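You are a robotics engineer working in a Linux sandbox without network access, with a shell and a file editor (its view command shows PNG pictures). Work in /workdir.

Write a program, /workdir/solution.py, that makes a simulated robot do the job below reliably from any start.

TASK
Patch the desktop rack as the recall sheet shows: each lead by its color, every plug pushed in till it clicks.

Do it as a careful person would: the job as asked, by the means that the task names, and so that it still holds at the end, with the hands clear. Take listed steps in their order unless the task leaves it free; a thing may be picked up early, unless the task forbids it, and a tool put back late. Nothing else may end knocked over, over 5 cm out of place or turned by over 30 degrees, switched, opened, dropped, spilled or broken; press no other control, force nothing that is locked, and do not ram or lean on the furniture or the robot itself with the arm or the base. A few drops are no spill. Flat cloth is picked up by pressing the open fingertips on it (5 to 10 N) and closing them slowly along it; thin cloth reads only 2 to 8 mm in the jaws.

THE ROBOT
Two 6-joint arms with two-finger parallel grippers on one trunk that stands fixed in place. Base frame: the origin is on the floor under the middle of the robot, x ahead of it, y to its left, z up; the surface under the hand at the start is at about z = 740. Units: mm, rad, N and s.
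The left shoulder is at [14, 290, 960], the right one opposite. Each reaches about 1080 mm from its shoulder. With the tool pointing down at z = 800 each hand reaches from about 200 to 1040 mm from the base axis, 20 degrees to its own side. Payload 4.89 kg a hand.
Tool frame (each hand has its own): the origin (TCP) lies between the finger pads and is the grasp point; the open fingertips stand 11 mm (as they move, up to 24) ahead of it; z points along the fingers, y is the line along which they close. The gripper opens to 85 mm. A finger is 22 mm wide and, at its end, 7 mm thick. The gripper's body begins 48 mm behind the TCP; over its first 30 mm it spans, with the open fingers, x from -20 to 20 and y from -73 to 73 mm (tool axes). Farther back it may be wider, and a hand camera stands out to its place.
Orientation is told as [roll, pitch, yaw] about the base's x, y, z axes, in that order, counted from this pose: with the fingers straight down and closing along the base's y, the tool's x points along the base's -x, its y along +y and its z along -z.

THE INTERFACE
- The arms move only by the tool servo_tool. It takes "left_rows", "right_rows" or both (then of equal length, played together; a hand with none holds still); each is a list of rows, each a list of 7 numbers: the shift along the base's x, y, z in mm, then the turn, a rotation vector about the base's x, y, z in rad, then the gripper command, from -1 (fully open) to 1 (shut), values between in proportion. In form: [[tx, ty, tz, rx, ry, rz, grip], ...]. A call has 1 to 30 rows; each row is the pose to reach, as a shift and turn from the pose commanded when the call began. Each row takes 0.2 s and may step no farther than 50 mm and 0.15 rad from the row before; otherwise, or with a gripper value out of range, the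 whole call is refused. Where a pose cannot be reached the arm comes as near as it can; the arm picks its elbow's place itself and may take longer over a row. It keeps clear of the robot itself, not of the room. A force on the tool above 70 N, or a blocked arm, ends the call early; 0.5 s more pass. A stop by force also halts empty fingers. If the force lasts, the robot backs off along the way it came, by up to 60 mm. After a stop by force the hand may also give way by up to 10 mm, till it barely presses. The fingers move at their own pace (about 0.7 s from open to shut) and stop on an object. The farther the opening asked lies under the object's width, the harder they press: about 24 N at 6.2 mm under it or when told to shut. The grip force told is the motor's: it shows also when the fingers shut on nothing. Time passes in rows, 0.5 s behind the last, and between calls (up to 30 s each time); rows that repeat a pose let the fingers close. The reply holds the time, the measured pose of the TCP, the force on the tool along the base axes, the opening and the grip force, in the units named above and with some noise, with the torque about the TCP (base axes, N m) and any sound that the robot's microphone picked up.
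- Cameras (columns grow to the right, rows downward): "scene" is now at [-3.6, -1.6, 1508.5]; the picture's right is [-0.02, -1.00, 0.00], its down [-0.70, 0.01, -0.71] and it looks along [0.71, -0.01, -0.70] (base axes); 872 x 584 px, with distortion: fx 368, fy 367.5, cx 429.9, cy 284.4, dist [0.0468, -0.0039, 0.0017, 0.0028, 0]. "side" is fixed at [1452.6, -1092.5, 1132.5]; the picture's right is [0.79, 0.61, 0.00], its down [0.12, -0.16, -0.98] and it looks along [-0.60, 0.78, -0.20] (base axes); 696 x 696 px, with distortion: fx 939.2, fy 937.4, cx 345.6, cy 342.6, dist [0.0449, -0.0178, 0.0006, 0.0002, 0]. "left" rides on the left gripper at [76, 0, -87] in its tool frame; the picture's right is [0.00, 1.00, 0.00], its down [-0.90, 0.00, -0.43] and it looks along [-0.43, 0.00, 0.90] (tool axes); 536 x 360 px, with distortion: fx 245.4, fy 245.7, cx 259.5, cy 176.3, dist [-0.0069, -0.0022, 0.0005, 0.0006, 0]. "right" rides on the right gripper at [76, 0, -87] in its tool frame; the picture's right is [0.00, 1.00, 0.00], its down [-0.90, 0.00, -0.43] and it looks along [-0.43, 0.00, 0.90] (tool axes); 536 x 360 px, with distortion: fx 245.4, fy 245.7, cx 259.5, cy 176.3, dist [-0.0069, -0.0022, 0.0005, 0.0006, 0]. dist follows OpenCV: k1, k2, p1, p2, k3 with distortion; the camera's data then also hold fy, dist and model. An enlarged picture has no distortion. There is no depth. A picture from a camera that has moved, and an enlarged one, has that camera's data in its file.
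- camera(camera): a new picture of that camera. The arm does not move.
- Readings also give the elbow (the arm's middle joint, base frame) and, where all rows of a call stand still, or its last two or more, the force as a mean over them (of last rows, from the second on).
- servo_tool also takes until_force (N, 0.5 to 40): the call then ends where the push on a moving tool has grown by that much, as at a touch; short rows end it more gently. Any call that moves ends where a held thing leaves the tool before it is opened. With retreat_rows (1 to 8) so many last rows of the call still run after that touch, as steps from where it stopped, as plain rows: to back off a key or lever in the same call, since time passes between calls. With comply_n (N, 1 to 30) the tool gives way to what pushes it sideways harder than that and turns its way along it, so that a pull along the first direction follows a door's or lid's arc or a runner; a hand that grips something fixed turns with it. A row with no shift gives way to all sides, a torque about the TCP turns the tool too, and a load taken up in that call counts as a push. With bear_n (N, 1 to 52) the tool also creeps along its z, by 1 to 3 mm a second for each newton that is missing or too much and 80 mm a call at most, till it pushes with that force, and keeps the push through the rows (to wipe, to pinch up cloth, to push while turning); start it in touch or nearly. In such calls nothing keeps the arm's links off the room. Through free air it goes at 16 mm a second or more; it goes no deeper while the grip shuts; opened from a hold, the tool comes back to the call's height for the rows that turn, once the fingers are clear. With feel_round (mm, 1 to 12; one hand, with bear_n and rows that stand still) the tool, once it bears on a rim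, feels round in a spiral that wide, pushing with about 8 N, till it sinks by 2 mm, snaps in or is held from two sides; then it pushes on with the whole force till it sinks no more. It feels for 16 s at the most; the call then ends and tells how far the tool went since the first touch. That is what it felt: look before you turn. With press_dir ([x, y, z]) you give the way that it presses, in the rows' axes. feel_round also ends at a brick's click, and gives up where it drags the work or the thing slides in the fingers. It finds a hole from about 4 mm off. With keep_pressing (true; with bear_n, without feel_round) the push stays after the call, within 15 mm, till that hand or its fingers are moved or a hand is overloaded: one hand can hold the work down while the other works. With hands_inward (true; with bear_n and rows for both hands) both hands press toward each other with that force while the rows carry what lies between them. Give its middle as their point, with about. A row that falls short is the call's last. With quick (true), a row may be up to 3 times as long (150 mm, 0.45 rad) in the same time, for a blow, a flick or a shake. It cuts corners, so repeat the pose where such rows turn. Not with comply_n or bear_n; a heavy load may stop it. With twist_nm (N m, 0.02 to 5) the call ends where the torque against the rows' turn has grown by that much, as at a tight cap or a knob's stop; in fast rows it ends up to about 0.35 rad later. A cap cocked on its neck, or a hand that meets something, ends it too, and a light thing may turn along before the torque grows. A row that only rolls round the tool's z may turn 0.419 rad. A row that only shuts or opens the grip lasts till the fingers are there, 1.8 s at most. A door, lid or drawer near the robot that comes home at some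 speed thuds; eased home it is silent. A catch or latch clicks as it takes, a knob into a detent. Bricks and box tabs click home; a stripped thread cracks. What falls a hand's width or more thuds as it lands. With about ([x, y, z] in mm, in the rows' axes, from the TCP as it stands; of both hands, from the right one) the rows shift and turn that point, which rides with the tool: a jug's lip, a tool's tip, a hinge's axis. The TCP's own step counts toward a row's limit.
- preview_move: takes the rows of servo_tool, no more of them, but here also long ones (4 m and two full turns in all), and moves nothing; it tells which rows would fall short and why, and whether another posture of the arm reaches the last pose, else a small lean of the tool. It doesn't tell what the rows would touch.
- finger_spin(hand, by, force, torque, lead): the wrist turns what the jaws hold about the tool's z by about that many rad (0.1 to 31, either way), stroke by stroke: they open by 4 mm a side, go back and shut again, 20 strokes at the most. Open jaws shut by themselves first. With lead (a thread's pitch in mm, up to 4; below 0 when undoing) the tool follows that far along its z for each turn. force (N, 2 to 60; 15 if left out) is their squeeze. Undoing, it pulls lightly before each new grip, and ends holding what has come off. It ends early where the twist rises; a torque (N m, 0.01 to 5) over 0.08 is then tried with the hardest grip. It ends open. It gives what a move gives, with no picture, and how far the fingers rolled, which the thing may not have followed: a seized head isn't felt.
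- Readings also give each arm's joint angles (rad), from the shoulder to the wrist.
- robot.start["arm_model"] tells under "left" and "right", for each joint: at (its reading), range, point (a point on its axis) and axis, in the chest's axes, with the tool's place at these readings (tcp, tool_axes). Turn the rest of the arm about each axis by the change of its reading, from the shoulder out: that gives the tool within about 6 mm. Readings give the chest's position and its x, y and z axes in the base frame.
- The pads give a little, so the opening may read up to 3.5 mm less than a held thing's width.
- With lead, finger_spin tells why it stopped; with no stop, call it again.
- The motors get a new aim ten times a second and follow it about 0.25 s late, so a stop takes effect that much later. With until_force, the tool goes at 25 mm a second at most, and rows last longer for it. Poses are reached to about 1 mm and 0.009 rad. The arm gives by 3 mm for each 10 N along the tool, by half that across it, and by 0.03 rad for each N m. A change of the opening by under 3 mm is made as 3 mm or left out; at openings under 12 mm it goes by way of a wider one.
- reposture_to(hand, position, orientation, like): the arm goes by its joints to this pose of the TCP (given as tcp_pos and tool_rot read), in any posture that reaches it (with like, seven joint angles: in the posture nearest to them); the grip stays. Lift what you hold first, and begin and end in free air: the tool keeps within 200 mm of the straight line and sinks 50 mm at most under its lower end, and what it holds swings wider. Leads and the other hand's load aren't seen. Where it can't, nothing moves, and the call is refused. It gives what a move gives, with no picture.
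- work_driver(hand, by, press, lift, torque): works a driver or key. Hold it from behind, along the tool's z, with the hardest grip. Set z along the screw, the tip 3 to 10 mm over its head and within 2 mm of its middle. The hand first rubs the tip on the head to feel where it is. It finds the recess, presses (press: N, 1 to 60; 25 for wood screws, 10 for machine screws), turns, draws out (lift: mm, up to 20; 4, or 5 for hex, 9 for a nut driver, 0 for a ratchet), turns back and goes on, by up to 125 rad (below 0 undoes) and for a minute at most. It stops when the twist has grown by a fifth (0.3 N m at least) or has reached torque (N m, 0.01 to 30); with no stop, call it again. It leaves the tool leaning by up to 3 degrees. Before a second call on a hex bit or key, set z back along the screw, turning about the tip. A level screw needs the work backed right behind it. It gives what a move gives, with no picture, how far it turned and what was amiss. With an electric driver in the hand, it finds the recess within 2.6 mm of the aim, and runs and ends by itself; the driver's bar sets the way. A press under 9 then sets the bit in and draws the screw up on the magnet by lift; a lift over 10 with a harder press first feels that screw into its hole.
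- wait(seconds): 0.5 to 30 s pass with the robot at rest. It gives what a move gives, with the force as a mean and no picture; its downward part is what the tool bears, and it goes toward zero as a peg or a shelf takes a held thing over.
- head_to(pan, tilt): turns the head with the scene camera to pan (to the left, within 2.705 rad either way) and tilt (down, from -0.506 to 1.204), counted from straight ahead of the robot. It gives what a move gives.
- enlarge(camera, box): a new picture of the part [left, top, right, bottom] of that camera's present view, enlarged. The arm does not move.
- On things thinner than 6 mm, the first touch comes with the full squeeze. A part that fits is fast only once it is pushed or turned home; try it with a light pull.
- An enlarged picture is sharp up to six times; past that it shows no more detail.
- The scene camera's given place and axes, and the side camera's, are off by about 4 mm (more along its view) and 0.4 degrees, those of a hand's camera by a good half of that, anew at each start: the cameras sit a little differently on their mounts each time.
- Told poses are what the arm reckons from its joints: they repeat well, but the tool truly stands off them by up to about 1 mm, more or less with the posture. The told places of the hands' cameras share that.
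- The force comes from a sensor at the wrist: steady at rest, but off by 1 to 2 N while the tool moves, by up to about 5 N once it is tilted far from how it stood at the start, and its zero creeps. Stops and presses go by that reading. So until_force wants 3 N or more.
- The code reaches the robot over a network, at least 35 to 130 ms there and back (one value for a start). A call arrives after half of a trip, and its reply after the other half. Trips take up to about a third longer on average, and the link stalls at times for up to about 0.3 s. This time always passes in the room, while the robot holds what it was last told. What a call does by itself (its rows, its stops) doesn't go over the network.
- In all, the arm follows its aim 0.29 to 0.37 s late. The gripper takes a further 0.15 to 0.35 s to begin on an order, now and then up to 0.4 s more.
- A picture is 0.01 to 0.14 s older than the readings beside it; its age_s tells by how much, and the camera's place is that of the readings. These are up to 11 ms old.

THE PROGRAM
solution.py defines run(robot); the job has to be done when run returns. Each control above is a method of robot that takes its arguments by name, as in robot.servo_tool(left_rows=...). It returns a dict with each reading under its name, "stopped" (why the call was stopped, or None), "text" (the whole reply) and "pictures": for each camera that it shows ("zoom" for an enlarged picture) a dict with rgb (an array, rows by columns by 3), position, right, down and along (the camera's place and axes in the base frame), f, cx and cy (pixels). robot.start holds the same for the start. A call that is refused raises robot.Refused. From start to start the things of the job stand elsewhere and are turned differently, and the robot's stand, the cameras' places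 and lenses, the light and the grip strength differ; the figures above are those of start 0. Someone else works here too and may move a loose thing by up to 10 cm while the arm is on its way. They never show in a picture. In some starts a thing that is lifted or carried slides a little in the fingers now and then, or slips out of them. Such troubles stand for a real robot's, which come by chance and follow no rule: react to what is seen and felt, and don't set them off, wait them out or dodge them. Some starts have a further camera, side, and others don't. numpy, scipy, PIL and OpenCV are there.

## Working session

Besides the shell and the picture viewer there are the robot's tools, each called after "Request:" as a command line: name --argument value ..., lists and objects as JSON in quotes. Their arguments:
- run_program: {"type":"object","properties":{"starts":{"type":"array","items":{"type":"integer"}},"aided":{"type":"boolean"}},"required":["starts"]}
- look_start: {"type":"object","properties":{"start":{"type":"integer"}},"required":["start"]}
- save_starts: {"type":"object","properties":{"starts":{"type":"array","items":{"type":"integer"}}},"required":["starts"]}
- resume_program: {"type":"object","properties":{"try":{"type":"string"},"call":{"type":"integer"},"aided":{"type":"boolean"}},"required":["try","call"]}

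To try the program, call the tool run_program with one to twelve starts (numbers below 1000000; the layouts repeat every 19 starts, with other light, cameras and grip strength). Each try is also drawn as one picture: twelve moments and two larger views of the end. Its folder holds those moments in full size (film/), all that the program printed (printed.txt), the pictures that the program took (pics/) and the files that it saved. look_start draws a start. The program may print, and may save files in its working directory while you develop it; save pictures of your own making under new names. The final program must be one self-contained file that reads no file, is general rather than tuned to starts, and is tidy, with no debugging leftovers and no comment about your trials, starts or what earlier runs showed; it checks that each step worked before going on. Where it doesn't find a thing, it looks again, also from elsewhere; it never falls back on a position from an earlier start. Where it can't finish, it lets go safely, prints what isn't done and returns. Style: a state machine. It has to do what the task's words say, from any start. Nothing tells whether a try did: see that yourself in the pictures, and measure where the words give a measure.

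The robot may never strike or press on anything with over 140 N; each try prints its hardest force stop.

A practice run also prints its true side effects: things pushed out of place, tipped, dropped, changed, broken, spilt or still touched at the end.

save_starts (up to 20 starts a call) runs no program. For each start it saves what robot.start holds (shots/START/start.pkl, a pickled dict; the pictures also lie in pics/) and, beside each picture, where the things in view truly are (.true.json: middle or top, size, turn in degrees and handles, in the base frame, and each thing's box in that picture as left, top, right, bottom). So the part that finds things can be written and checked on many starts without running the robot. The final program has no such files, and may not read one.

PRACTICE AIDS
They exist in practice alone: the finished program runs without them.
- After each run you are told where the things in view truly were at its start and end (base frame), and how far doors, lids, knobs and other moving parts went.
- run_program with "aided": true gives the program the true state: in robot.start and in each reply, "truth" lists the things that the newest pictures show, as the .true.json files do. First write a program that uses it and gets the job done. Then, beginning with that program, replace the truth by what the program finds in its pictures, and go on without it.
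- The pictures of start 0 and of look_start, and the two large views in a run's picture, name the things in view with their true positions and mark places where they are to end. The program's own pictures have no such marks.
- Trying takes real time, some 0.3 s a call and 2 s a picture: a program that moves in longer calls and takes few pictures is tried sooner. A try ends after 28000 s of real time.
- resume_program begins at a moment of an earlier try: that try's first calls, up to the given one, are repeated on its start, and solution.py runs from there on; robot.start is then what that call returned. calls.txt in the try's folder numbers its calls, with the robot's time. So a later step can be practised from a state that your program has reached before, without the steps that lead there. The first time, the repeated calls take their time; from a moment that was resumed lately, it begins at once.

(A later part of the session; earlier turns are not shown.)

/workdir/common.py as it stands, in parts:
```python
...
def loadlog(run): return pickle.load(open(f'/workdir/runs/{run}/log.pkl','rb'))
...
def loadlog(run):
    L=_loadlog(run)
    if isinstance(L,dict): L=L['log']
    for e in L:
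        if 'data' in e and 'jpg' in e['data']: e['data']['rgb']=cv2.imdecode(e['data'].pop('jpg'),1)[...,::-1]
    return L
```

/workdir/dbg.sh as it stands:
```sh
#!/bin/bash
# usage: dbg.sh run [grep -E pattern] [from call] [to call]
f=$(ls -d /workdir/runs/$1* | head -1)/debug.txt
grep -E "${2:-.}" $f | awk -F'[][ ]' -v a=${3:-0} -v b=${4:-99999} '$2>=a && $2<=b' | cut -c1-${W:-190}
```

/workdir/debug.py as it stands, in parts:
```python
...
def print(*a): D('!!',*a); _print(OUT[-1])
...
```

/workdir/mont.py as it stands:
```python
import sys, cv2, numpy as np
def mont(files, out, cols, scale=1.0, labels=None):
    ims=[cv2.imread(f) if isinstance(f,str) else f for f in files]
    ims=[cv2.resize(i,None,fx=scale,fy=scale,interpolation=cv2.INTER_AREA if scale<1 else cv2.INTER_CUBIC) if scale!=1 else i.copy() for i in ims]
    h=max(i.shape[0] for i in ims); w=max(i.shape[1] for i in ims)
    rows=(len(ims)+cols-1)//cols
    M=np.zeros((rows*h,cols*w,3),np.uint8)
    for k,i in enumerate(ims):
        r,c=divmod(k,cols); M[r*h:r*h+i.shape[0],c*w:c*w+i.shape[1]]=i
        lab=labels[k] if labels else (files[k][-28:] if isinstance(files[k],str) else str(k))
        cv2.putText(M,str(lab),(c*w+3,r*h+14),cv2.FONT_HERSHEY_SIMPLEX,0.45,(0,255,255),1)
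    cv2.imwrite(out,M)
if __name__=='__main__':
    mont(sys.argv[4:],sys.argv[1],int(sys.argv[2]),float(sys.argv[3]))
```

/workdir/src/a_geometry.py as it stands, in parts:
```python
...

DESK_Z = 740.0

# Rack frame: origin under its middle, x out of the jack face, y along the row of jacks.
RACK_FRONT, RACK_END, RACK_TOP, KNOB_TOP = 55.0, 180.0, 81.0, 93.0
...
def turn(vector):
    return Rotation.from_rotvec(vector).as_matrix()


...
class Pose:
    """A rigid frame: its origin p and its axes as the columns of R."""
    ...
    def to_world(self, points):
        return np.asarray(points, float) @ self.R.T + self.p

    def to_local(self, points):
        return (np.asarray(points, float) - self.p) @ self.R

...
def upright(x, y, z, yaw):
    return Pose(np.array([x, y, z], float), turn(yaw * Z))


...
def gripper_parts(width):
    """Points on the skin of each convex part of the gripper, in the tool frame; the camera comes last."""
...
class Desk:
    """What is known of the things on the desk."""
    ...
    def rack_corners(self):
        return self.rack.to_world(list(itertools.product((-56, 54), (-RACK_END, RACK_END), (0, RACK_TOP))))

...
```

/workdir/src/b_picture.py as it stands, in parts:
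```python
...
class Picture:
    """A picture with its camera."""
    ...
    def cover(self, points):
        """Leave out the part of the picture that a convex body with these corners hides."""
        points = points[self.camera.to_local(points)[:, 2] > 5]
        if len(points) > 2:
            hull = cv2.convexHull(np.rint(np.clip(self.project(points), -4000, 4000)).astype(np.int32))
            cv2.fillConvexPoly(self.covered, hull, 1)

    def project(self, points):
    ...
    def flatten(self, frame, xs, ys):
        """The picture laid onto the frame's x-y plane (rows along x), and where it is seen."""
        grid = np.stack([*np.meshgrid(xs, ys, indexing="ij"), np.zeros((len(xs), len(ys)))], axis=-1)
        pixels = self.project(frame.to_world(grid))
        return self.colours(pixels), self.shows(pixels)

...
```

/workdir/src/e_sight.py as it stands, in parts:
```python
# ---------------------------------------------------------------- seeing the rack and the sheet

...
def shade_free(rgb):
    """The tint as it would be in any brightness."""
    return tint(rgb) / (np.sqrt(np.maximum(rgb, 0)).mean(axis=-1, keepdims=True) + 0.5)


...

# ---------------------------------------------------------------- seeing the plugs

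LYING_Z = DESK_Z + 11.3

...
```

```bash
cd /workdir && for r in 013_start0 013_start12; do echo == $r; W=170 ./dbg.sh $r ' plan | down | closed | held |!!|put down' | awk '!/ plan /{if(p)print p; p=""; print} / plan /{p=$0}' ; done
```

```text
== 013_start0
[20 t41 p8] plan <[ 692.7 -267.   751.7] yaw -2.5 pitch -1.3> ('right', '<d 22.0 y 0.00 depth 3.4 tilt 0.0 yaw 0.0>', 9) 1.67
[24 t51 p8] down stopped in row 12 (right hand): the force on the tool changed by as much as was asked; the commanded pose now lies on the row's line, as far along as the
[28 t56 p8] closed 12.4 24.1
[33 t68 p10] held <d 21.2 y 0.06 depth 3.4 tilt -1.8 yaw 0.2> was <d 21.6 y 0.00 depth 3.9 tilt -0.2 yaw 0.0> 0.78
[58 t119 p12] plan <[ 746.  -268.7  751.4] yaw -0.6 pitch -0.9> ('right', '<d 22.0 y 0.00 depth 3.4 tilt 0.0 yaw 0.0>', 9) 1.9
[62 t128 p12] down stopped in row 12 (right hand): the force on the tool changed by as much as was asked; the commanded pose now lies on the row's line, as far along as t
[66 t134 p12] closed 12.9 23.5
[71 t149 p14] held <d 22.1 y -0.07 depth 2.8 tilt -1.5 yaw 0.1> was <d 21.9 y 0.00 depth 3.7 tilt -0.1 yaw 0.0> 0.76
[80 t174 p14]   reply: the right tool went since the first touch: [-14.5, 0.6, -3.1] stopped in row 4 (right hand): it sank and bears again, or is held from two sides; th
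[96 t206 p16] plan <[694.3 204.4 746.9] yaw -0.6 pitch 0.3> ('left', '<d 22.0 y 0.00 depth 5.7 tilt 0.0 yaw 0.0>', 0) 0.0
[100 t215 p16] down stopped in row 11 (left hand): the force on the tool changed by as much as was asked; the commanded pose now lies on the row's line, as far along as t
[104 t221 p16] closed 12.9 24.0
[109 t237 p18] held <d 23.3 y 0.23 depth 5.6 tilt -0.1 yaw 0.1> was <d 21.8 y 0.00 depth 2.3 tilt -0.1 yaw -0.0> 0.85
[133 t286 p20] plan <[763.9 184.4 752.6] yaw -18.9 pitch -1.0> ('left', '<d 25.0 y 0.00 depth 4.4 tilt 0.0 yaw 0.0>', -5) 0.93
[140 t298 p20] down stopped in row 9 (left hand): the force on the tool changed by as much as was asked; the commanded pose now lies on the row's line, as far along as th
[144 t304 p20] closed 0.0 14.2
[146 t308 p20] !! PICK: the jaws did not close on the plug
[155 t334 p23] plan <[765.3 184.6 751.9] yaw -19.3 pitch -3.5> ('left', '<d 22.0 y 0.00 depth 4.4 tilt 0.0 yaw 0.0>', -5) 1.03
[159 t343 p23] down stopped in row 8 (left hand): the force on the tool changed by as much as was asked; the commanded pose now lies on the row's line, as far along as th
[163 t348 p23] closed 0.0 14.0
[165 t352 p23] !! PICK: the jaws did not close on the plug
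[174 t374 p26] plan <[763.7 185.8 753.1] yaw -19.8 pitch -0.9> ('left', '<d 28.0 y 0.00 depth 4.4 tilt 0.0 yaw 0.0>', -5) 1.12
[178 t384 p26] down stopped in row 10 (left hand): the force on the tool changed by as much as was asked; the commanded pose now lies on the row's line, as far along as t
[182 t389 p26] closed 11.5 23.8
[187 t405 p28] held <d 28.3 y 0.41 depth -0.7 tilt -1.7 yaw -0.4> was <d 28.0 y -0.00 depth 0.3 tilt 0.3 yaw 0.0> 0.95
[192 t420 p28]   reply: stopped in row 2 (left hand): the held thing left the tool; the commanded pose is now the measured one
[193 t422 p28] !! INSERT: the plug has slipped out of the jaws
[205 t462 p31] plan <[810.8 -47.6 748.5] yaw 40.4 pitch 0.6> ('right', '<d 25.0 y 0.00 depth 5.7 tilt 0.0 yaw 0.0>', 0) 0.12
[209 t471 p31] down None [ 0.2 -0.2 -2.7] [ 0.8 -0.3  0.2]
[210 t473 p31] closed 12.9 24.1
[214 t480 p33] held <d 24.2 y -0.00 depth 7.7 tilt -6.5 yaw 0.7> was <d 24.9 y 0.00 depth 8.4 tilt -0.0 yaw 0.0> 0.78
[224 t506 p33]   reply: the right tool went since the first touch: [-15.3, 0.4, 0.8] stopped in row 4 (right hand): it sank and bears again, or is held from two sides; th
[240 t536 p35] plan <[ 689.1 -342.8  752. ] yaw -2.8 pitch -1.9> ('right', '<d 22.0 y 0.00 depth 5.7 tilt 0.0 yaw 0.0>', 0) 0.0
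[244 t545 p35] down stopped in row 12 (right hand): the force on the tool changed by as much as was asked; the commanded pose now lies on the row's line, as far along as 
[248 t551 p35] closed 12.9 24.1
[253 t566 p37] held <d 21.8 y 0.43 depth 4.1 tilt -1.8 yaw 0.1> was <d 22.2 y -0.00 depth 5.1 tilt 0.0 yaw 0.0> 0.8
[274 t612 p39] plan <[ 758.8 -323.3  752.2] yaw 29.1 pitch -1.4> ('right', '<d 22.0 y 0.00 depth 5.7 tilt 0.0 yaw 0.0>', 0) 0.0
[278 t622 p39] down stopped in row 12 (right hand): the force on the tool changed by as much as was asked; the commanded pose now lies on the row's line, as far along as 
[282 t628 p39] closed 12.9 23.6
[287 t645 p41] held <d 21.4 y 0.32 depth 4.9 tilt -1.7 yaw 0.3> was <d 22.2 y -0.00 depth 6.6 tilt -0.1 yaw 0.0> 0.82
[296 t669 p41]   reply: the right tool went since the first touch: [-15.5, 2.6, 0.0] stopped in row 4 (right hand): it sank and bears again, or is held from two sides; th
[312 t701 p43] plan <[692.6 304.2 751.8] yaw 0.2 pitch -1.3> ('left', '<d 22.0 y 0.00 depth 5.7 tilt 0.0 yaw 0.0>', 0) 0.0
[319 t715 p43] down stopped in row 12 (left hand): the force on the tool changed by as much as was asked; the commanded pose now lies on the row's line, as far along as t
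[323 t720 p43] closed 12.9 23.4
[328 t738 p45] held <d 21.9 y 0.10 depth 5.8 tilt -1.4 yaw 0.0> was <d 22.2 y 0.00 depth 6.3 tilt -0.2 yaw 0.0> 0.84
[350 t785 p47] plan <[787.  275.  751.3] yaw -38.6 pitch -0.5> ('left', '<d 22.0 y 0.00 depth 5.7 tilt 0.0 yaw 0.0>', 0) 0.0
[354 t795 p47] down None [ 0.6 -0.6 -1.2] [-0.8  0.9  3.5]
[355 t798 p47] closed 12.4 21.5
[361 t816 p49] held <d 23.1 y -0.25 depth 6.0 tilt -0.1 yaw -0.0> was <d 23.1 y -0.00 depth 6.7 tilt 0.2 yaw 0.0> 0.84
[370 t842 p49]   reply: the left tool went since the first touch: [-17.1, 0.4, -2.8] stopped in row 4 (left hand): it sank and bears again, or is held from two sides; the
[386 t879 p51] plan <[ 685.4 -418.8  751.3] yaw -2.9 pitch -1.2> ('right', '<d 22.0 y 0.00 depth 5.7 tilt 0.0 yaw 0.0>', 0) 0.0
[390 t888 p51] down stopped in row 12 (right hand): the force on the tool changed by as much as was asked; the commanded pose now lies on the row's line, as far along as 
[394 t894 p51] closed 12.9 23.9
[399 t914 p53] held <d 21.8 y -0.16 depth 5.4 tilt -1.3 yaw 0.1> was <d 22.0 y -0.00 depth 5.7 tilt -0.2 yaw -0.0> 0.79
[423 t965 p55] plan <[ 808.6 -329.6  752.7] yaw 46.0 pitch 0.8> ('right', '<d 22.0 y 0.00 depth 5.7 tilt 0.0 yaw 0.0>', 0) 0.11
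[428 t976 p55] down None [-0.1 -0.1 -2.3] [-0.9 -0.4  0.3]
[429 t979 p55] closed 12.9 23.7
[434 t999 p57] held <d 20.6 y 0.01 depth 6.3 tilt -1.5 yaw 0.1> was <d 22.2 y -0.00 depth 7.9 tilt -0.1 yaw -0.0> 0.81
[472 t1056 p71] !! All plugs have clicked in as the sheet shows.
== 013_start12
[20 t46 p8] plan <[ 842.9 -278.7  751.2] yaw 0.4 pitch -1.1> ('right', '<d 25.2 y 0.00 depth 2.6 tilt 5.0 yaw 0.0>', 9) 1.59
[24 t56 p8] down stopped in row 12 (right hand): the force on the tool changed by as much as was asked; the commanded pose now lies on the row's line, as far along as the
[28 t61 p8] closed 12.5 35.0
[33 t71 p10] held <d 25.7 y 0.20 depth 2.2 tilt 3.3 yaw 0.0> was <d 25.8 y 0.00 depth 2.6 tilt 5.0 yaw 0.0> 0.87
[55 t118 p12] plan <[ 876.9 -297.7  750.1] yaw 10.9 pitch -0.3> ('right', '<d 28.7 y 0.00 depth 4.3 tilt 9.0 yaw 0.0>', 0) 1.39
[59 t127 p12] down stopped in row 12 (right hand): the force on the tool changed by as much as was asked; the commanded pose now lies on the row's line, as far along as t
[63 t132 p12] closed 12.9 34.8
[68 t147 p14] held <d 29.6 y 0.29 depth 3.6 tilt 8.2 yaw 0.0> was <d 29.3 y 0.00 depth 2.9 tilt 8.8 yaw 0.0> 0.89
[75 t167 p14]   reply: the right tool went since the first touch: [-11.9, 0.8, -2.1] stopped in row 4 (right hand): it sank and bears again, or is held from two sides; th
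[94 t197 p15] closed 12.5 34.6
[109 t238 p17] plan <[841.1 202.1 754.6] yaw 0.8 pitch -4.8> ('left', '<d 28.7 y 0.00 depth 4.3 tilt 9.0 yaw 0.0>', 0) 1.79
[113 t247 p17] down None [ 0.4 -0.2 -2.5] [-0.6 -0.5  1. ]
[114 t249 p17] closed 12.9 34.7
[119 t261 p19] held <d 27.3 y -0.13 depth 4.9 tilt 4.7 yaw 0.2> was <d 29.2 y 0.00 depth 6.6 tilt 8.9 yaw 0.0> 0.91
[142 t307 p21] plan <[887.  206.  753.1] yaw -24.1 pitch -3.7> ('left', '<d -15.0 y 0.00 depth 5.7 tilt 0.0 yaw 0.0>', 0) ('right', '<d 32.0 y 0.00 depth 6.5 tilt 9.0 yaw
[147 t318 p21] down None [-0.4  0.8 -2.6] [ 0.2 -0.2  0. ]
[148 t320 p21] closed 6.2 33.2
[160 t352 p22] closed 12.9 34.7
[166 t361 p24] held <d 31.6 y 0.02 depth 5.3 tilt 8.8 yaw -0.2> was <d 32.0 y 0.00 depth 6.3 tilt 8.8 yaw -0.0> 0.9
[190 t408 p26] plan <[ 843.  -354.7  751.1] yaw -0.2 pitch -1.4> ('right', '<d 25.4 y 0.00 depth 4.9 tilt 5.0 yaw 0.0>', 0) 0.45
[196 t418 p26] down stopped in row 12 (right hand): the force on the tool changed by as much as was asked; the commanded pose now lies on the row's line, as far along as 
[200 t423 p26] closed 12.9 34.6
[205 t438 p28] held <d 25.7 y -0.01 depth 4.2 tilt 3.6 yaw 0.2> was <d 25.4 y 0.00 depth 4.3 tilt 5.1 yaw 0.0> 0.86
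[229 t488 p30] plan <[ 910.4 -337.5  751. ] yaw 34.6 pitch -4.6> ('right', '<d 28.7 y 0.00 depth 4.3 tilt 9.0 yaw 0.0>', 0) 2.07
[236 t499 p30] down stopped in row 11 (right hand): the force on the tool changed by as much as was asked; the commanded pose now lies on the row's line, as far along as 
[240 t504 p30] closed 12.9 35.2
[245 t520 p32] held <d 29.7 y 0.10 depth 4.2 tilt 3.9 yaw 0.2> was <d 28.6 y -0.00 depth 2.3 tilt 8.9 yaw 0.0> 0.88
[252 t544 p32]   reply: the right tool went since the first touch: [-18.4, 2.7, -3.1] stopped in row 4 (right hand): it sank and bears again, or is held from two sides; t
[268 t578 p34] plan <[841.5 302.  751.3] yaw 0.6 pitch -1.1> ('left', '<d 22.4 y 0.00 depth 4.9 tilt 5.0 yaw 0.0>', 0) 1.05
[272 t586 p34] down stopped in row 12 (left hand): the force on the tool changed by as much as was asked; the commanded pose now lies on the row's line, as far along as t
[276 t591 p34] closed 12.9 35.1
[281 t606 p36] held <d 22.8 y 0.24 depth 4.3 tilt 4.1 yaw 0.1> was <d 22.9 y -0.00 depth 4.5 tilt 5.1 yaw -0.0> 0.83
[305 t653 p38] plan <[918.8 276.2 750.1] yaw -37.8 pitch -0.3> ('left', '<d 31.7 y 0.00 depth 4.3 tilt 9.0 yaw 0.0>', 0) 4.05
[311 t664 p38] down stopped in row 12 (left hand): the force on the tool changed by as much as was asked; the commanded pose now lies on the row's line, as far along as t
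[315 t668 p38] closed 12.9 34.5
[320 t685 p40] held <d 30.3 y -0.10 depth 4.2 tilt 8.1 yaw 0.1> was <d 31.2 y 0.00 depth 3.6 tilt 8.8 yaw -0.0> 0.87
[329 t710 p40]   reply: the left tool went since the first touch: [-9.6, 1.0, -2.5] stopped in row 4 (left hand): it sank and bears again, or is held from two sides; the 
[352 t764 p43] closed 12.9 35.1
[369 t806 p45] plan <[ 843.  -430.7  751.4] yaw -0.0 pitch -1.5> ('right', '<d 25.4 y 0.00 depth 4.9 tilt 5.0 yaw 0.0>', 0) 0.9
[376 t817 p45] down stopped in row 12 (right hand): the force on the tool changed by as much as was asked; the commanded pose now lies on the row's line, as far along as 
[380 t822 p45] closed 12.9 34.6
[385 t841 p47] held <d 25.7 y 0.05 depth 4.0 tilt 3.5 yaw 0.2> was <d 26.0 y 0.00 depth 3.9 tilt 5.3 yaw -0.0> 0.88
[406 t886 p49] plan <[ 960.1 -340.5  752.1] yaw 50.6 pitch 0.6> ('right', '<d -15.0 y 0.00 depth 5.7 tilt 0.0 yaw 0.0>', 0) ('left', '<d 32.5 y 0.00 depth 6.5 tilt 13.0 y
[411 t897 p49] down None [ 0.3  1.3 -1. ] [-0.6  0.5  3.1]
[412 t899 p49] closed 6.2 33.7
[422 t933 p50] closed 12.9 35.3
[428 t942 p52] held <d 32.1 y -0.23 depth 4.2 tilt 13.5 yaw -0.1> was <d 32.8 y -0.00 depth 6.1 tilt 13.2 yaw -0.0> 0.89
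[455 t988 p53] closed 12.5 35.0
[486 t1036 p67] !! All plugs have clicked in as the sheet shows.
```

```bash
cd /workdir && cat see.py && python3 see.py 013_start0 2 1.4 19 20 17 22 && ls runs/013_start0 runs/013_start0/film | head -30
```

```text
# usage: see.py run cols scale idx...
import sys,pickle,cv2,numpy as np,glob
from mont import mont
run=glob.glob('/workdir/runs/'+sys.argv[1]+'*')[0]
L=pickle.load(open(run+'/log.pkl','rb'))
if isinstance(L,dict): L=L['log']
idx=[int(a) for a in sys.argv[4:]]
ims=[cv2.resize(cv2.imdecode(L[i]['data']['jpg'],1),(536,360),interpolation=cv2.INTER_AREA) for i in idx]
ims=[(255*(i/255.)**0.75).astype(np.uint8) for i in ims]
mont(ims,'/workdir/view/m.png',int(sys.argv[2]),float(sys.argv[3]),[f"{i} {L[i]['tag']} {L[i]['hand']}" for i in idx])
runs/013_start0:
calls.txt
debug.txt
film
film.png
log.pkl
pics
printed.txt
solution.py

runs/013_start0/film:
00_0s.png
01_45s.png
02_84s.png
03_124s.png
04_175s.png
05_251s.png
06_351s.png
07_495s.png
08_680s.png
09_795s.png
10_935s.png
11_1060s.png
```

View /workdir/view/m.png

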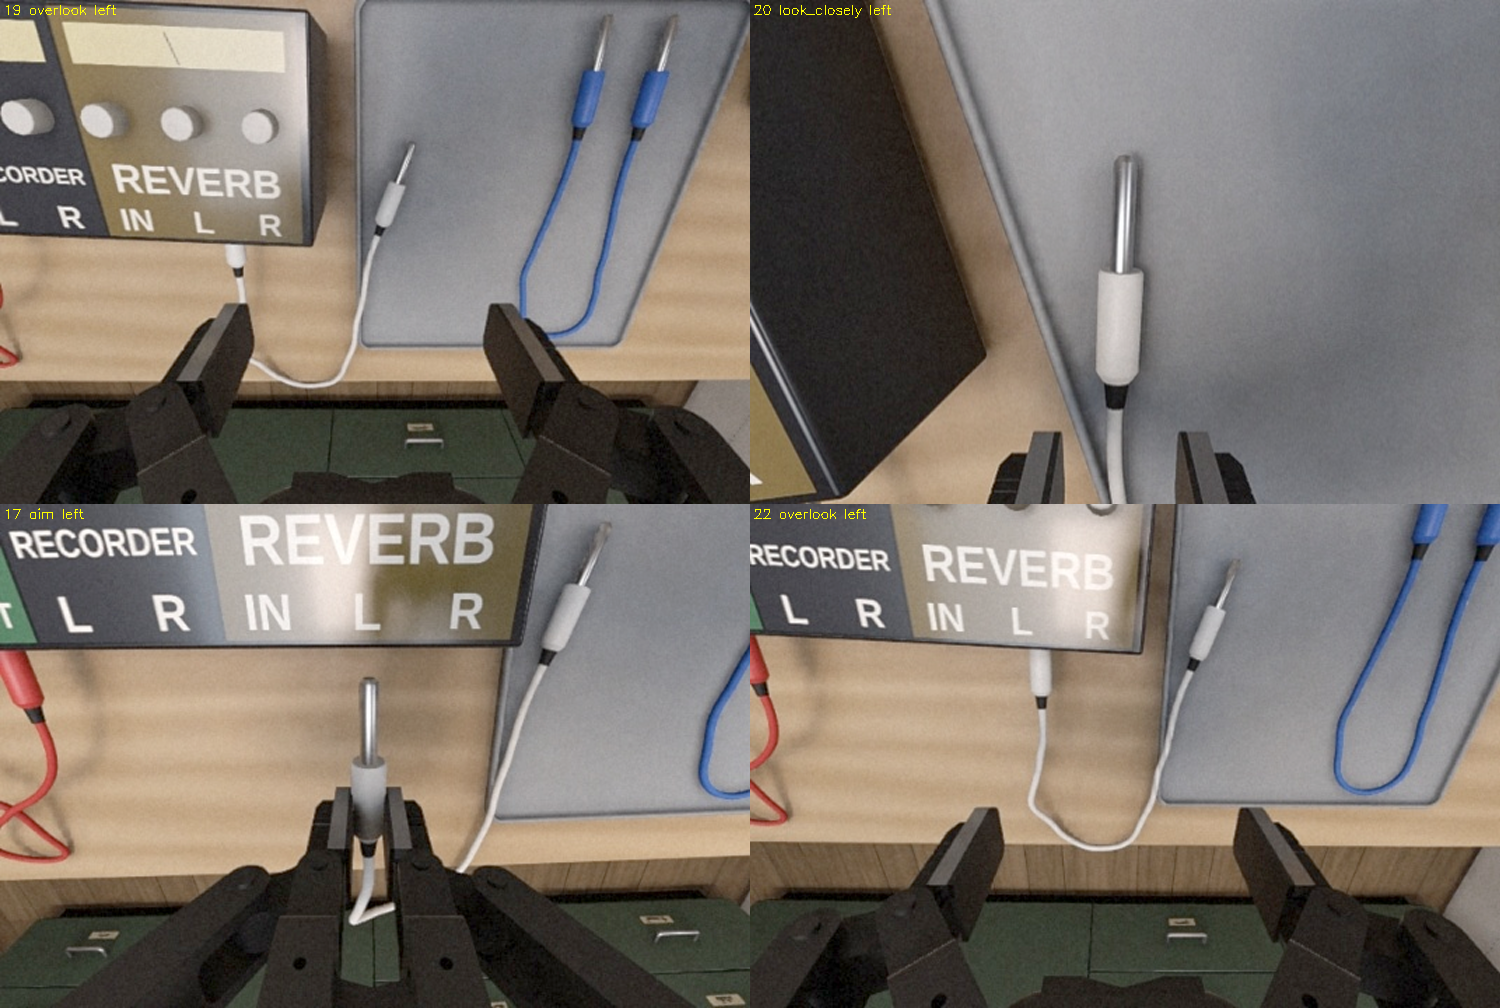

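```bash
cd /workdir && ls shots/0 shots/0/pics && python3 - <<'E'
import json,glob,numpy as np
for s in range(19):
    things={}
    for f in glob.glob(f'shots/{s}/pics/*.true.json'):
        d=json.load(open(f))
        for t in (d if isinstance(d,list) else d.get('things',d)):
            things[t['name']]=t
    if s==0:
        for k,t in things.items(): print(k,{a:b for a,b in t.items() if a not in('name','box')})
E
python3 - <<'E'
import pickle
L=pickle.load(open('/workdir/runs/013_start0/log.pkl','rb'))
import re
for n,c,a,t in L['calls']:
    if n in (139,140,141,142,143,158,159,160,161,177,178,179,180, 99,100,101,318,319,320):
        print(n,[l for l in t.split('\n') if l.startswith(('left_tcp','left_contact','left_ft'))])
E
```

```text
shots/0:
pics
start.pkl

shots/0/pics:
000_left.json
000_left.png
000_left.true.json
000_right.json
000_right.png
000_right.true.json
000_scene.json
000_scene.png
000_scene.true.json
000_side.json
000_side.png
000_side.true.json
red lead {'centre': [823.0, -293.0, 748.0], 'corners': [[733.0, -269.0, 751.0], [731.0, -309.0, 751.0], [894.0, -315.0, 747.0], [895.0, -271.0, 747.0]], 'top_z': 751.0}
red plug {'centre': [699.0, -267.0, 751.0], 'size': [13.0, 13.0, 72.0], 'yaw': 87.0, 'tilt': 90, 'foot_top_z': [745.0, 758.0]}
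yellow lead {'centre': [819.0, -370.0, 748.0], 'corners': [[729.0, -345.0, 751.0], [727.0, -385.0, 751.0], [888.0, -398.0, 747.0], [889.0, -350.0, 747.0]], 'top_z': 751.0}
yellow plug {'centre': [695.0, -343.0, 751.0], 'size': [13.0, 13.0, 72.0], 'yaw': 87.0, 'tilt': 90, 'foot_top_z': [745.0, 758.0]}
green lead {'centre': [815.0, -445.0, 748.0], 'corners': [[726.0, -421.0, 751.0], [724.0, -460.0, 751.0], [889.0, -469.0, 747.0], [888.0, -430.0, 747.0]], 'top_z': 751.0}
green plug {'centre': [692.0, -419.0, 751.0], 'size': [13.0, 13.0, 72.0], 'yaw': 87.0, 'tilt': 90, 'foot_top_z': [745.0, 758.0]}
white lead {'centre': [824.0, 225.0, 748.0], 'corners': [[733.0, 245.0, 751.0], [733.0, 205.0, 751.0], [898.0, 204.0, 747.0], [896.0, 243.0, 747.0]], 'top_z': 751.0}
white plug {'centre': [699.0, 245.0, 751.0], 'size': [13.0, 13.0, 72.0], 'yaw': 90.0, 'tilt': 90, 'foot_top_z': [745.0, 758.0]}
blue lead {'centre': [824.0, 325.0, 748.0], 'corners': [[895.0, 351.0, 747.0], [733.0, 345.0, 751.0], [733.0, 305.0, 751.0], [895.0, 307.0, 747.0]], 'top_z': 751.0}
blue plug {'centre': [699.0, 345.0, 751.0], 'size': [13.0, 13.0, 72.0], 'yaw': 90.0, 'tilt': 90, 'foot_top_z': [745.0, 758.0]}
recall sheet {'centre': [525.0, -50.0, 873.0], 'size': [420.0, 193.0, 265.0], 'yaw': 90.0, 'tilt': 0, 'foot_top_z': [740.0, 1005.0]}
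99 ['left_tcp_pos: [715.8, 204.1, 778.9]', 'left_contact_force: [1.5, -0.2, 0.0]', 'left_ft_torque: [0.02, 0.2, 0.02]']
100 ['left_tcp_pos: [716.0, 204.0, 768.8]', 'left_contact_force: [1.2, -0.2, 0.8]', 'left_ft_torque: [0.02, 0.19, 0.02]']
101 ['left_tcp_pos: [716.0, 204.0, 768.8]', 'left_contact_force: [1.3, -0.1, 0.0]', 'left_ft_torque: [0.01, 0.17, 0.01]']
139 ['left_tcp_pos: [789.3, 179.1, 785.2]', 'left_contact_force: [1.3, -0.2, 0.7]', 'left_ft_torque: [0.03, 0.17, 0.01]']
140 ['left_tcp_pos: [789.5, 179.4, 776.9]', 'left_contact_force: [1.3, 0.3, -0.3]', 'left_ft_torque: [0.01, 0.18, 0.0]']
141 ['left_tcp_pos: [789.3, 179.1, 777.3]', 'left_contact_force: [3.3, 2.0, -0.2]', 'left_ft_torque: [-0.06, 0.25, 0.07]']
142 ['left_tcp_pos: [789.4, 179.2, 777.4]', 'left_contact_force: [2.2, 0.4, -0.4]', 'left_ft_torque: [0.03, 0.23, 0.03]']
143 ['left_tcp_pos: [789.4, 179.3, 777.4]', 'left_contact_force: [1.9, 0.4, -0.3]', 'left_ft_torque: [0.02, 0.19, 0.03]']
158 ['left_tcp_pos: [788.6, 179.8, 783.7]', 'left_contact_force: [1.3, -1.1, 0.9]', 'left_ft_torque: [0.17, 0.14, -0.01]']
159 ['left_tcp_pos: [788.6, 179.8, 777.4]', 'left_contact_force: [1.4, 0.4, 0.8]', 'left_ft_torque: [0.1, 0.18, -0.03]']
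160 ['left_tcp_pos: [788.8, 179.7, 777.7]', 'left_contact_force: [1.5, -0.3, 0.8]', 'left_ft_torque: [0.13, 0.18, -0.02]']
161 ['left_tcp_pos: [788.8, 179.7, 777.7]', 'left_contact_force: [1.4, -0.3, 0.9]', 'left_ft_torque: [0.14, 0.16, -0.01]']
177 ['left_tcp_pos: [791.6, 178.7, 785.7]', 'left_contact_force: [0.3, 0.3, -0.1]', 'left_ft_torque: [-0.05, 0.03, 0.01]']
178 ['left_tcp_pos: [791.0, 179.0, 776.2]', 'left_contact_force: [0.8, 0.5, 0.1]', 'left_ft_torque: [0.05, 0.08, 0.01]']
179 ['left_tcp_pos: [791.1, 178.7, 776.6]', 'left_contact_force: [0.9, 2.3, 0.1]', 'left_ft_torque: [-0.04, 0.1, -0.01]']
180 ['left_tcp_pos: [791.2, 178.8, 776.7]', 'left_contact_force: [0.6, 0.8, 0.0]', 'left_ft_torque: [0.01, 0.06, 0.01]']
318 ['left_tcp_pos: [715.2, 303.4, 782.5]', 'left_contact_force: [2.2, 0.7, -0.1]', 'left_ft_torque: [-0.08, 0.29, 0.02]']
319 ['left_tcp_pos: [715.3, 303.3, 769.0]', 'left_contact_force: [1.3, 0.9, 0.7]', 'left_ft_torque: [-0.11, 0.17, 0.01]']
320 ['left_tcp_pos: [715.3, 303.3, 769.0]', 'left_contact_force: [1.2, 0.8, 0.5]', 'left_ft_torque: [-0.1, 0.14, 0.0]']
```

```bash
cd /workdir && cat mont.py && python3 - <<'E'
import pickle,glob,cv2,numpy as np
from mont import mont
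ims=[];names=[]
for s in range(19):
    f=f'shots/{s}/pics/000_side.png'
    import os
    if os.path.exists(f):
        im=cv2.imread(f)[250:560,100:696]; ims.append(im); names.append(str(s))
print(names)
mont(ims[:9],'view/m.png',3,0.9,names[:9])
E
```

```text
import sys, cv2, numpy as np
def mont(files, out, cols, scale=1.0, labels=None):
    ims=[cv2.imread(f) if isinstance(f,str) else f for f in files]
    ims=[cv2.resize(i,None,fx=scale,fy=scale,interpolation=cv2.INTER_AREA if scale<1 else cv2.INTER_CUBIC) if scale!=1 else i.copy() for i in ims]
    h=max(i.shape[0] for i in ims); w=max(i.shape[1] for i in ims)
    rows=(len(ims)+cols-1)//cols
    M=np.zeros((rows*h,cols*w,3),np.uint8)
    for k,i in enumerate(ims):
        r,c=divmod(k,cols); M[r*h:r*h+i.shape[0],c*w:c*w+i.shape[1]]=i
        lab=labels[k] if labels else (files[k][-28:] if isinstance(files[k],str) else str(k))
        cv2.putText(M,str(lab),(c*w+3,r*h+14),cv2.FONT_HERSHEY_SIMPLEX,0.45,(0,255,255),1)
    cv2.imwrite(out,M)
if __name__=='__main__':
    mont(sys.argv[4:],sys.argv[1],int(sys.argv[2]),float(sys.argv[3]))
['0', '1', '2', '3', '4', '5', '6', '7', '8', '9', '10', '11', '12', '13', '14', '15', '16', '17', '18']
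```

View /workdir/view/m.png

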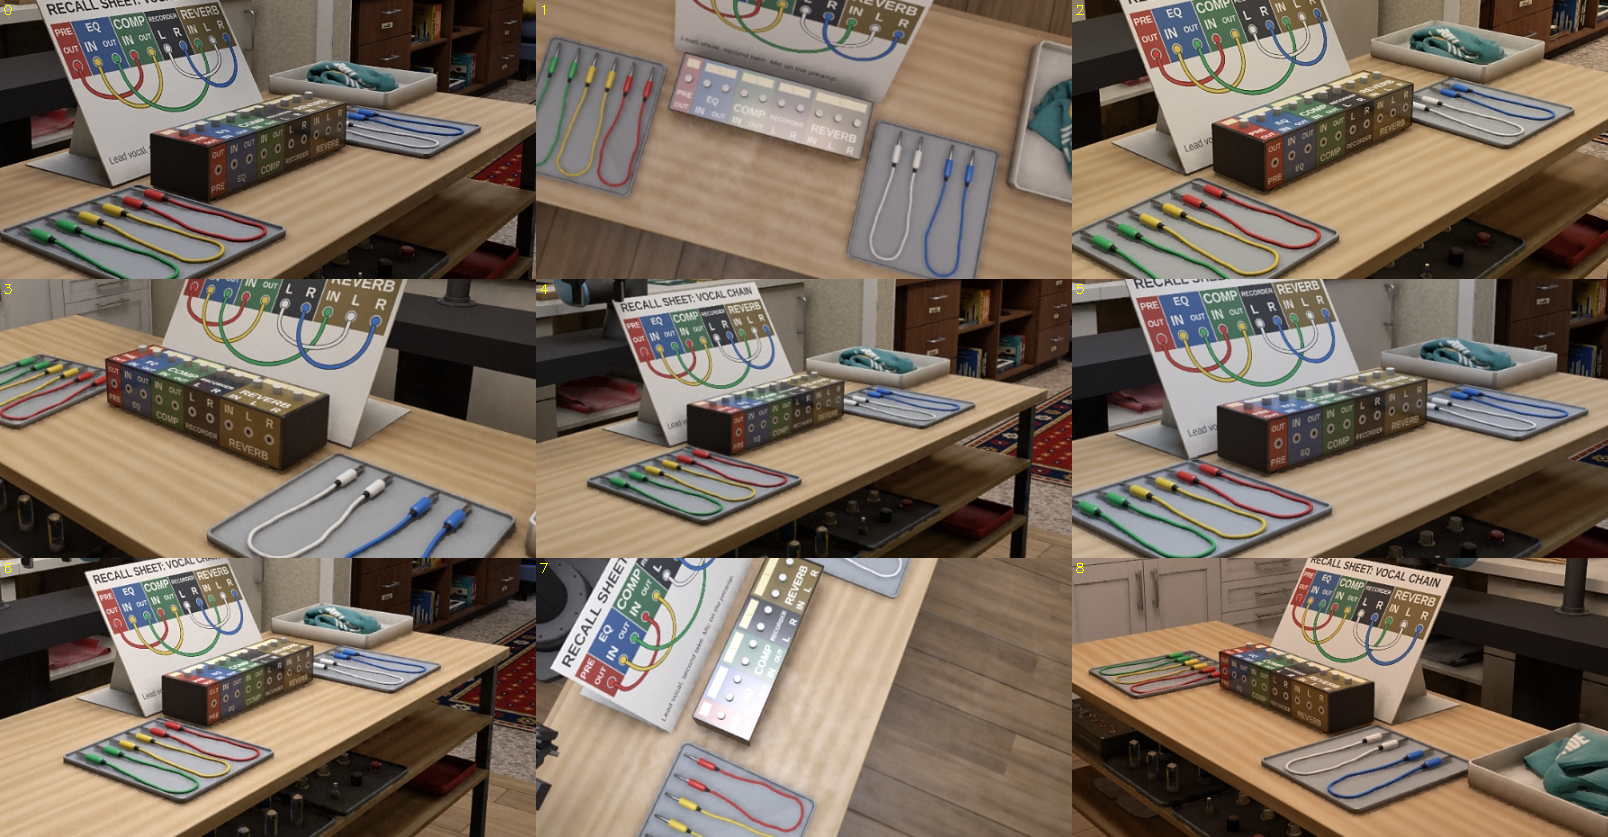

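```bash
cd /workdir && cat common.py && python3 - <<'E'
import re
s=open('src/e_sight.py').read()
new='''

def find_tray(picture, rack, side):
    """The tray beside that end of the rack, as the frame of its front corner next to the rack; None if unclear."""
    xs, ys = np.arange(-40.0, 300.0), side * np.arange(130.0, 400.0)
    best = (0.0, None)
    for yaw in np.radians(np.arange(-10.0, 10.1, 0.5)):
        frame = Pose(rack.to_world((RIM_TOP - DESK_Z - 1) * Z), turn(yaw * Z) @ rack.R)
        rgb, seen = picture.flatten(frame, xs, ys)
        warmth = np.where(seen, shade_free(cv2.GaussianBlur(rgb, (0, 0), 1.0)) @ [1, 0, -1], np.nan)
        inner = np.clip(np.nan_to_num(warmth[40:220, :-4] - warmth[40:220, 4:]), -0.2, 0.2).mean(axis=0)[:150]
        front = np.clip(np.nan_to_num(warmth[4:, 120:] - warmth[:-4, 120:]), -0.2, 0.2).mean(axis=1)[140:]
        score = inner.max() + front.max() if min(inner.max(), 2 * front.max()) > 0.04 else 0.0
        if score > best[0]:
            best = (score, Pose(frame.to_world([xs[142 + front.argmax()], ys[2 + inner.argmax()], 1]),
                                frame.R * [1, side, 1]))
            best[1].score = inner.max(), front.max()  #D
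    return best[1]
'''
s=s.replace('''

# ---------------------------------------------------------------- seeing the plugs''',new+'''

# ---------------------------------------------------------------- seeing the plugs''').replace("seeing the rack and the sheet","seeing the rack, the sheet and the trays")
open('src/e_sight.py','w').write(s)
s=open('src/a_geometry.py').read()
s=s.replace("DESK_Z = 740.0\n","DESK_Z = 740.0\nRIM_TOP = DESK_Z + 13.0\n")
open('src/a_geometry.py','w').write(s)
E
cat > t_tray.py <<'E'
from common import *
from mont import mont
import sys,time
ims=[]
for run in sys.argv[1:]:
    L=loadlog(run)
    racks=[l for l in open(glob.glob('runs/'+run+'*')[0]+'/debug.txt') if ' order ' in l]
    m=re.search(r'<\[(.*)\] (\S+)>',racks[0]); rack=upright(*map(float,m.group(1).split()),np.radians(float(m.group(2))))
    idx=[i for i,e in enumerate(L) if e['tag']=='overlook']
    for i in idx[:2]+idx[2:][::4]:
        e=L[i]; pic=Picture(e['data']); tool=Pose(e['p'],e['R'])
        for part in gripper_parts(round(e['width']))[:-1]: pic.cover(tool.to_world(part))
        pic.cover(Desk(rack).rack_corners())
        side=np.sign(rack.to_local(tool.p)[1]); t0=time.time()
        tray=find_tray(pic,rack,side)
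        im=np.ascontiguousarray(pic.rgb[...,::-1]).astype(np.uint8)
        if tray:
            print(run,i,side,rack.to_local(tray.p),round(np.degrees(np.arctan2(tray.R[1,0],tray.R[0,0])),1),np.round(tray.score,3).tolist(),round(time.time()-t0,2))
            for q in pic.project(tray.to_world([(-x,0,0) for x in range(0,250,15)]+[(0,y,0) for y in range(0,200,15)])): cv2.circle(im,tuple(int(v) for v in np.rint(q)),1,(255,0,255),-1)
        else: print(run,i,side,None)
        ims.append(im)
mont(ims[:9],'view/m.png',3,1.0)
E
python3 t_tray.py 013_start0 013_start12
```

```text
import pickle, sys, glob, time
src='\n\n'.join(open(f).read() for f in sorted(glob.glob('/workdir/src/[a-y]_*.py')))
exec(compile(src,'src','exec'),globals())
from mont import mont
LAY={0:(525,-50),1:(625,-105),2:(525,50),3:(575,-50),4:(675,100),5:(525,50),6:(625,-50),7:(575,-50),8:(675,0),9:(575,-50),10:(675,50),11:(625,50),12:(675,-50),13:(575,100),14:(525,-50),15:(625,0),16:(575,50),17:(675,50),18:(675,100)}
def loadlog(run): return pickle.load(open(f'/workdir/runs/{run}/log.pkl','rb'))
def pic_of(e,corr=np.zeros(3)):
    if 'p' in e:
        p=Picture(e['data'],e['R']@corr); T=Pose(e['p'],e['R'])
        if e['tag'] not in ('held','grasp','finger'):
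            for part in gripper_parts(round(e['width']))[:-1]: p.cover(T.to_world(part))
        return p
    return Picture(e['data'])
def bgr(rgb): return np.ascontiguousarray(np.clip(rgb,0,255).astype(np.uint8)[...,::-1])
def draw(picture,outline,scale=2,reach=None,gamma=0.7):
    im=cv2.resize(bgr(255*(np.clip(picture.rgb,0,255)/255)**gamma),None,fx=scale,fy=scale,interpolation=cv2.INTER_CUBIC)
    px=picture.project(outline.points)
    for u,s in zip(px,picture.shows(px)):
        if np.all(np.abs(u)<3000): cv2.circle(im,tuple(int(round(v*16)) for v in (u+0.5)*scale-0.5),16,(255,0,255) if s else (255,128,0),-1,cv2.LINE_AA,4)
    return im
RUNS=['008_start0','009_start1','009_start5','009_start7','009_start22']
_loadlog=loadlog
def loadlog(run):
    L=_loadlog(run)
    if isinstance(L,dict): L=L['log']
    for e in L:
        if 'data' in e and 'jpg' in e['data']: e['data']['rgb']=cv2.imdecode(e['data'].pop('jpg'),1)[...,::-1]
    return L
013_start0 4 -1.0 [ 267.6560421  -215.53014436   13.        ] 0.5 [0.146, 0.2] 1.31
013_start0 6 1.0 [259.78765248 211.19511268  13.        ] -0.0 [0.126, 0.143] 1.13
013_start0 7 -1.0 [ 265.32693914 -210.19423248   13.        ] 1.5 [0.151, 0.118] 1.12
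013_start0 22 1.0 [188.75048528 203.01047832  13.        ] -0.5 [0.155, 0.103] 1.12
013_start0 38 -1.0 [ 270.19693468 -194.99388834   13.        ] -0.5 [0.097, 0.158] 1.12
013_start0 54 -1.0 [ 268.74386709 -198.66236156   13.        ] -1.5 [0.115, 0.149] 1.17
013_start0 70 1.0 [191.21662501 205.53637712  13.        ] 0.5 [0.175, 0.099] 1.14
013_start12 4 -1.0 [ 261.87984971 -220.78710179   13.        ] 2.9 [0.146, 0.175] 0.99
013_start12 6 1.0 [264.20093176 207.31345267  13.        ] 0.9 [0.11, 0.2] 0.98
013_start12 7 -1.0 [ 278.73003129 -216.38754506   13.        ] 3.9 [0.162, 0.102] 0.97
013_start12 25 -1.0 [ 283. -204.   13.] 0.4 [0.123, 0.177] 1.06
013_start12 42 1.0 [224.50917914 199.11210029  13.        ] -0.6 [0.096, 0.082] 1.23
013_start12 58 -1.0 [ 264. -201.   13.] 0.4 [0.106, 0.133] 1.44
```

View /workdir/view/m.png

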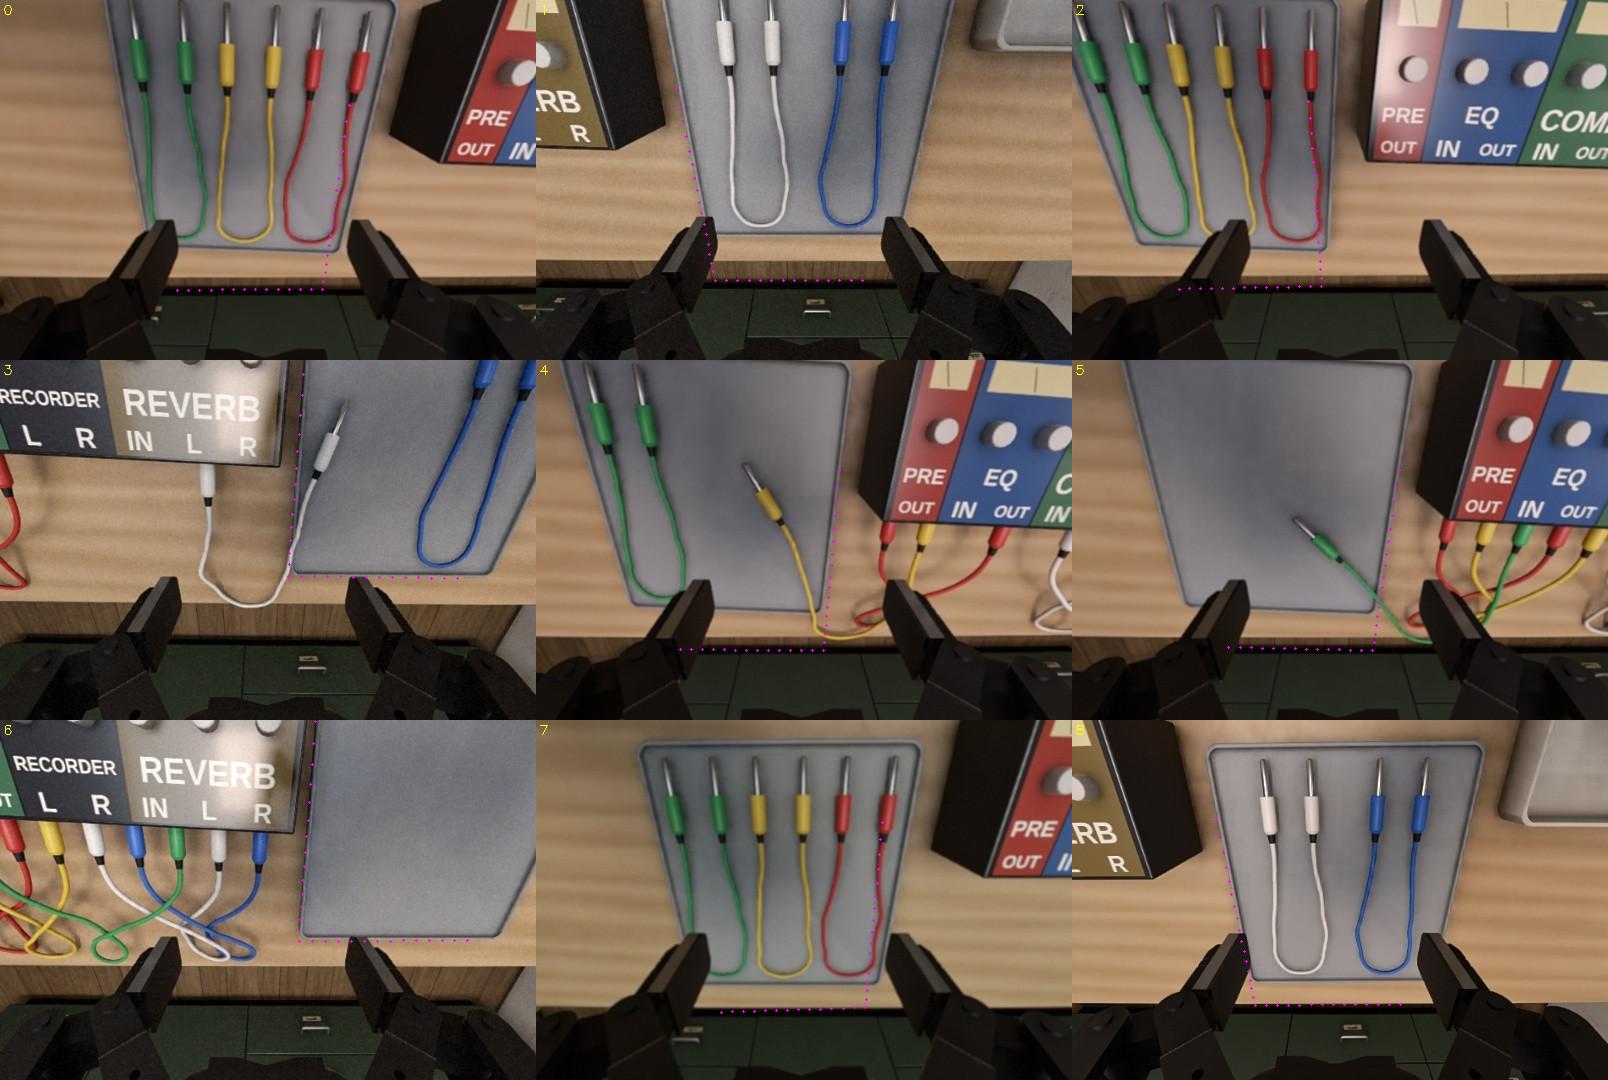

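```bash
cd /workdir && python3 - <<'E'
import re
s=open('src/e_sight.py').read()
a=s.index('def find_tray'); b=s.index('# ---------------------------------------------------------------- seeing the plugs')
new='''def find_tray(picture, rack, side):
    """The tray beside that end of the rack, as the frame of its front corner next to the rack; None if unclear."""
    xs, ys = np.arange(0.0, 270.0), side * np.arange(130.0, 400.0)

    def edge(wood):
        """Across the rows: how clearly, and at which, a strip of wood is followed by a broad stretch of grey."""
        level = np.ma.filled(wood.mean(axis=1), 0.5)
        steps = [level[k - 8:k].mean() - (level[k:k + 5].mean() + level[k:k + 40].mean()) / 2 for k in range(8, 140)]
        return max(steps), 8 + int(np.argmax(steps))

    best = (0.0, None)
    for yaw in np.radians(np.arange(-8.0, 8.1, 0.5)):
        frame = Pose(rack.to_world((RIM_TOP - DESK_Z) * Z), turn(yaw * Z) @ rack.R)
        rgb, seen = picture.flatten(frame, xs, ys)
        warmth = (rgb[..., 0] - rgb[..., 2]) / (rgb[..., 0] + rgb[..., 2] + 10)
        wood = np.ma.array(np.clip((warmth - np.median(warmth[40:140, 130:230]) - 0.03) / 0.1, 0, 1), mask=~seen)
        (inner, column), (front, row) = edge(wood[:160].T), edge(wood[::-1, 120:])
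        if min(inner, front) > 0.4 and inner + front > best[0]:
            best = (inner + front, Pose(frame.to_world([xs[-1 - row], ys[column], 0]), frame.R * [1, side, 1]))
            best[1].score = inner, front  #D
    return best[1]


'''
open('src/e_sight.py','w').write(s[:a]+new+s[b:])
s=open('t_tray.py').read()
s=s.replace("L=loadlog(run)\n","L=loadlog(run); dbg=open(glob.glob('runs/'+run+'*')[0]+'/debug.txt').read(); cal={h:np.array(v.split(),float) for h,v in re.findall(r'calibrate (\\w+) \\[(.*)\\]',dbg)}\n").replace("Picture(e['data']);","Picture(e['data'],e['R']@cal[e['hand']]);")
open('t_tray.py','w').write(s)
E
python3 t_tray.py 013_start0 013_start12
```

```text
013_start0 4 -1.0 [ 202.4432391  -205.56443015   13.        ] -3.0 [0.807, 0.8] 0.73
013_start0 6 1.0 [184.83334045 208.57765042  13.        ] -0.0 [0.921, 0.892] 0.69
013_start0 7 -1.0 [ 201.23823675 -202.76383324   13.        ] -2.5 [0.814, 0.814] 0.86
013_start0 22 1.0 [185.97232927 204.61498661  13.        ] -0.0 [0.95, 0.883] 0.71
013_start0 38 -1.0 [ 201.44339141 -205.54697774   13.        ] -3.0 [0.82, 0.853] 0.81
013_start0 54 -1.0 [ 200.22082175 -204.75503055   13.        ] -2.5 [0.858, 0.845] 0.68
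013_start0 70 1.0 [185.97232927 204.61498661  13.        ] -0.0 [0.971, 0.874] 0.7
013_start12 4 -1.0 [ 221.17638946 -209.93809741   13.        ] -0.1 [0.805, 0.762] 0.7
013_start12 6 1.0 [222.20253099 206.94693818  13.        ] 0.9 [0.922, 0.874] 0.63
013_start12 7 -1.0 [ 220.19388061 -207.92944703   13.        ] -0.1 [0.811, 0.775] 0.57
013_start12 25 -1.0 [ 220.17642754 -209.92937088   13.        ] -0.1 [0.884, 0.754] 0.57
013_start12 42 1.0 [222. 198.  13.] 0.4 [0.918, 0.831] 0.62
013_start12 58 -1.0 [ 218. -200.   13.] 0.4 [0.931, 0.886] 0.65
```

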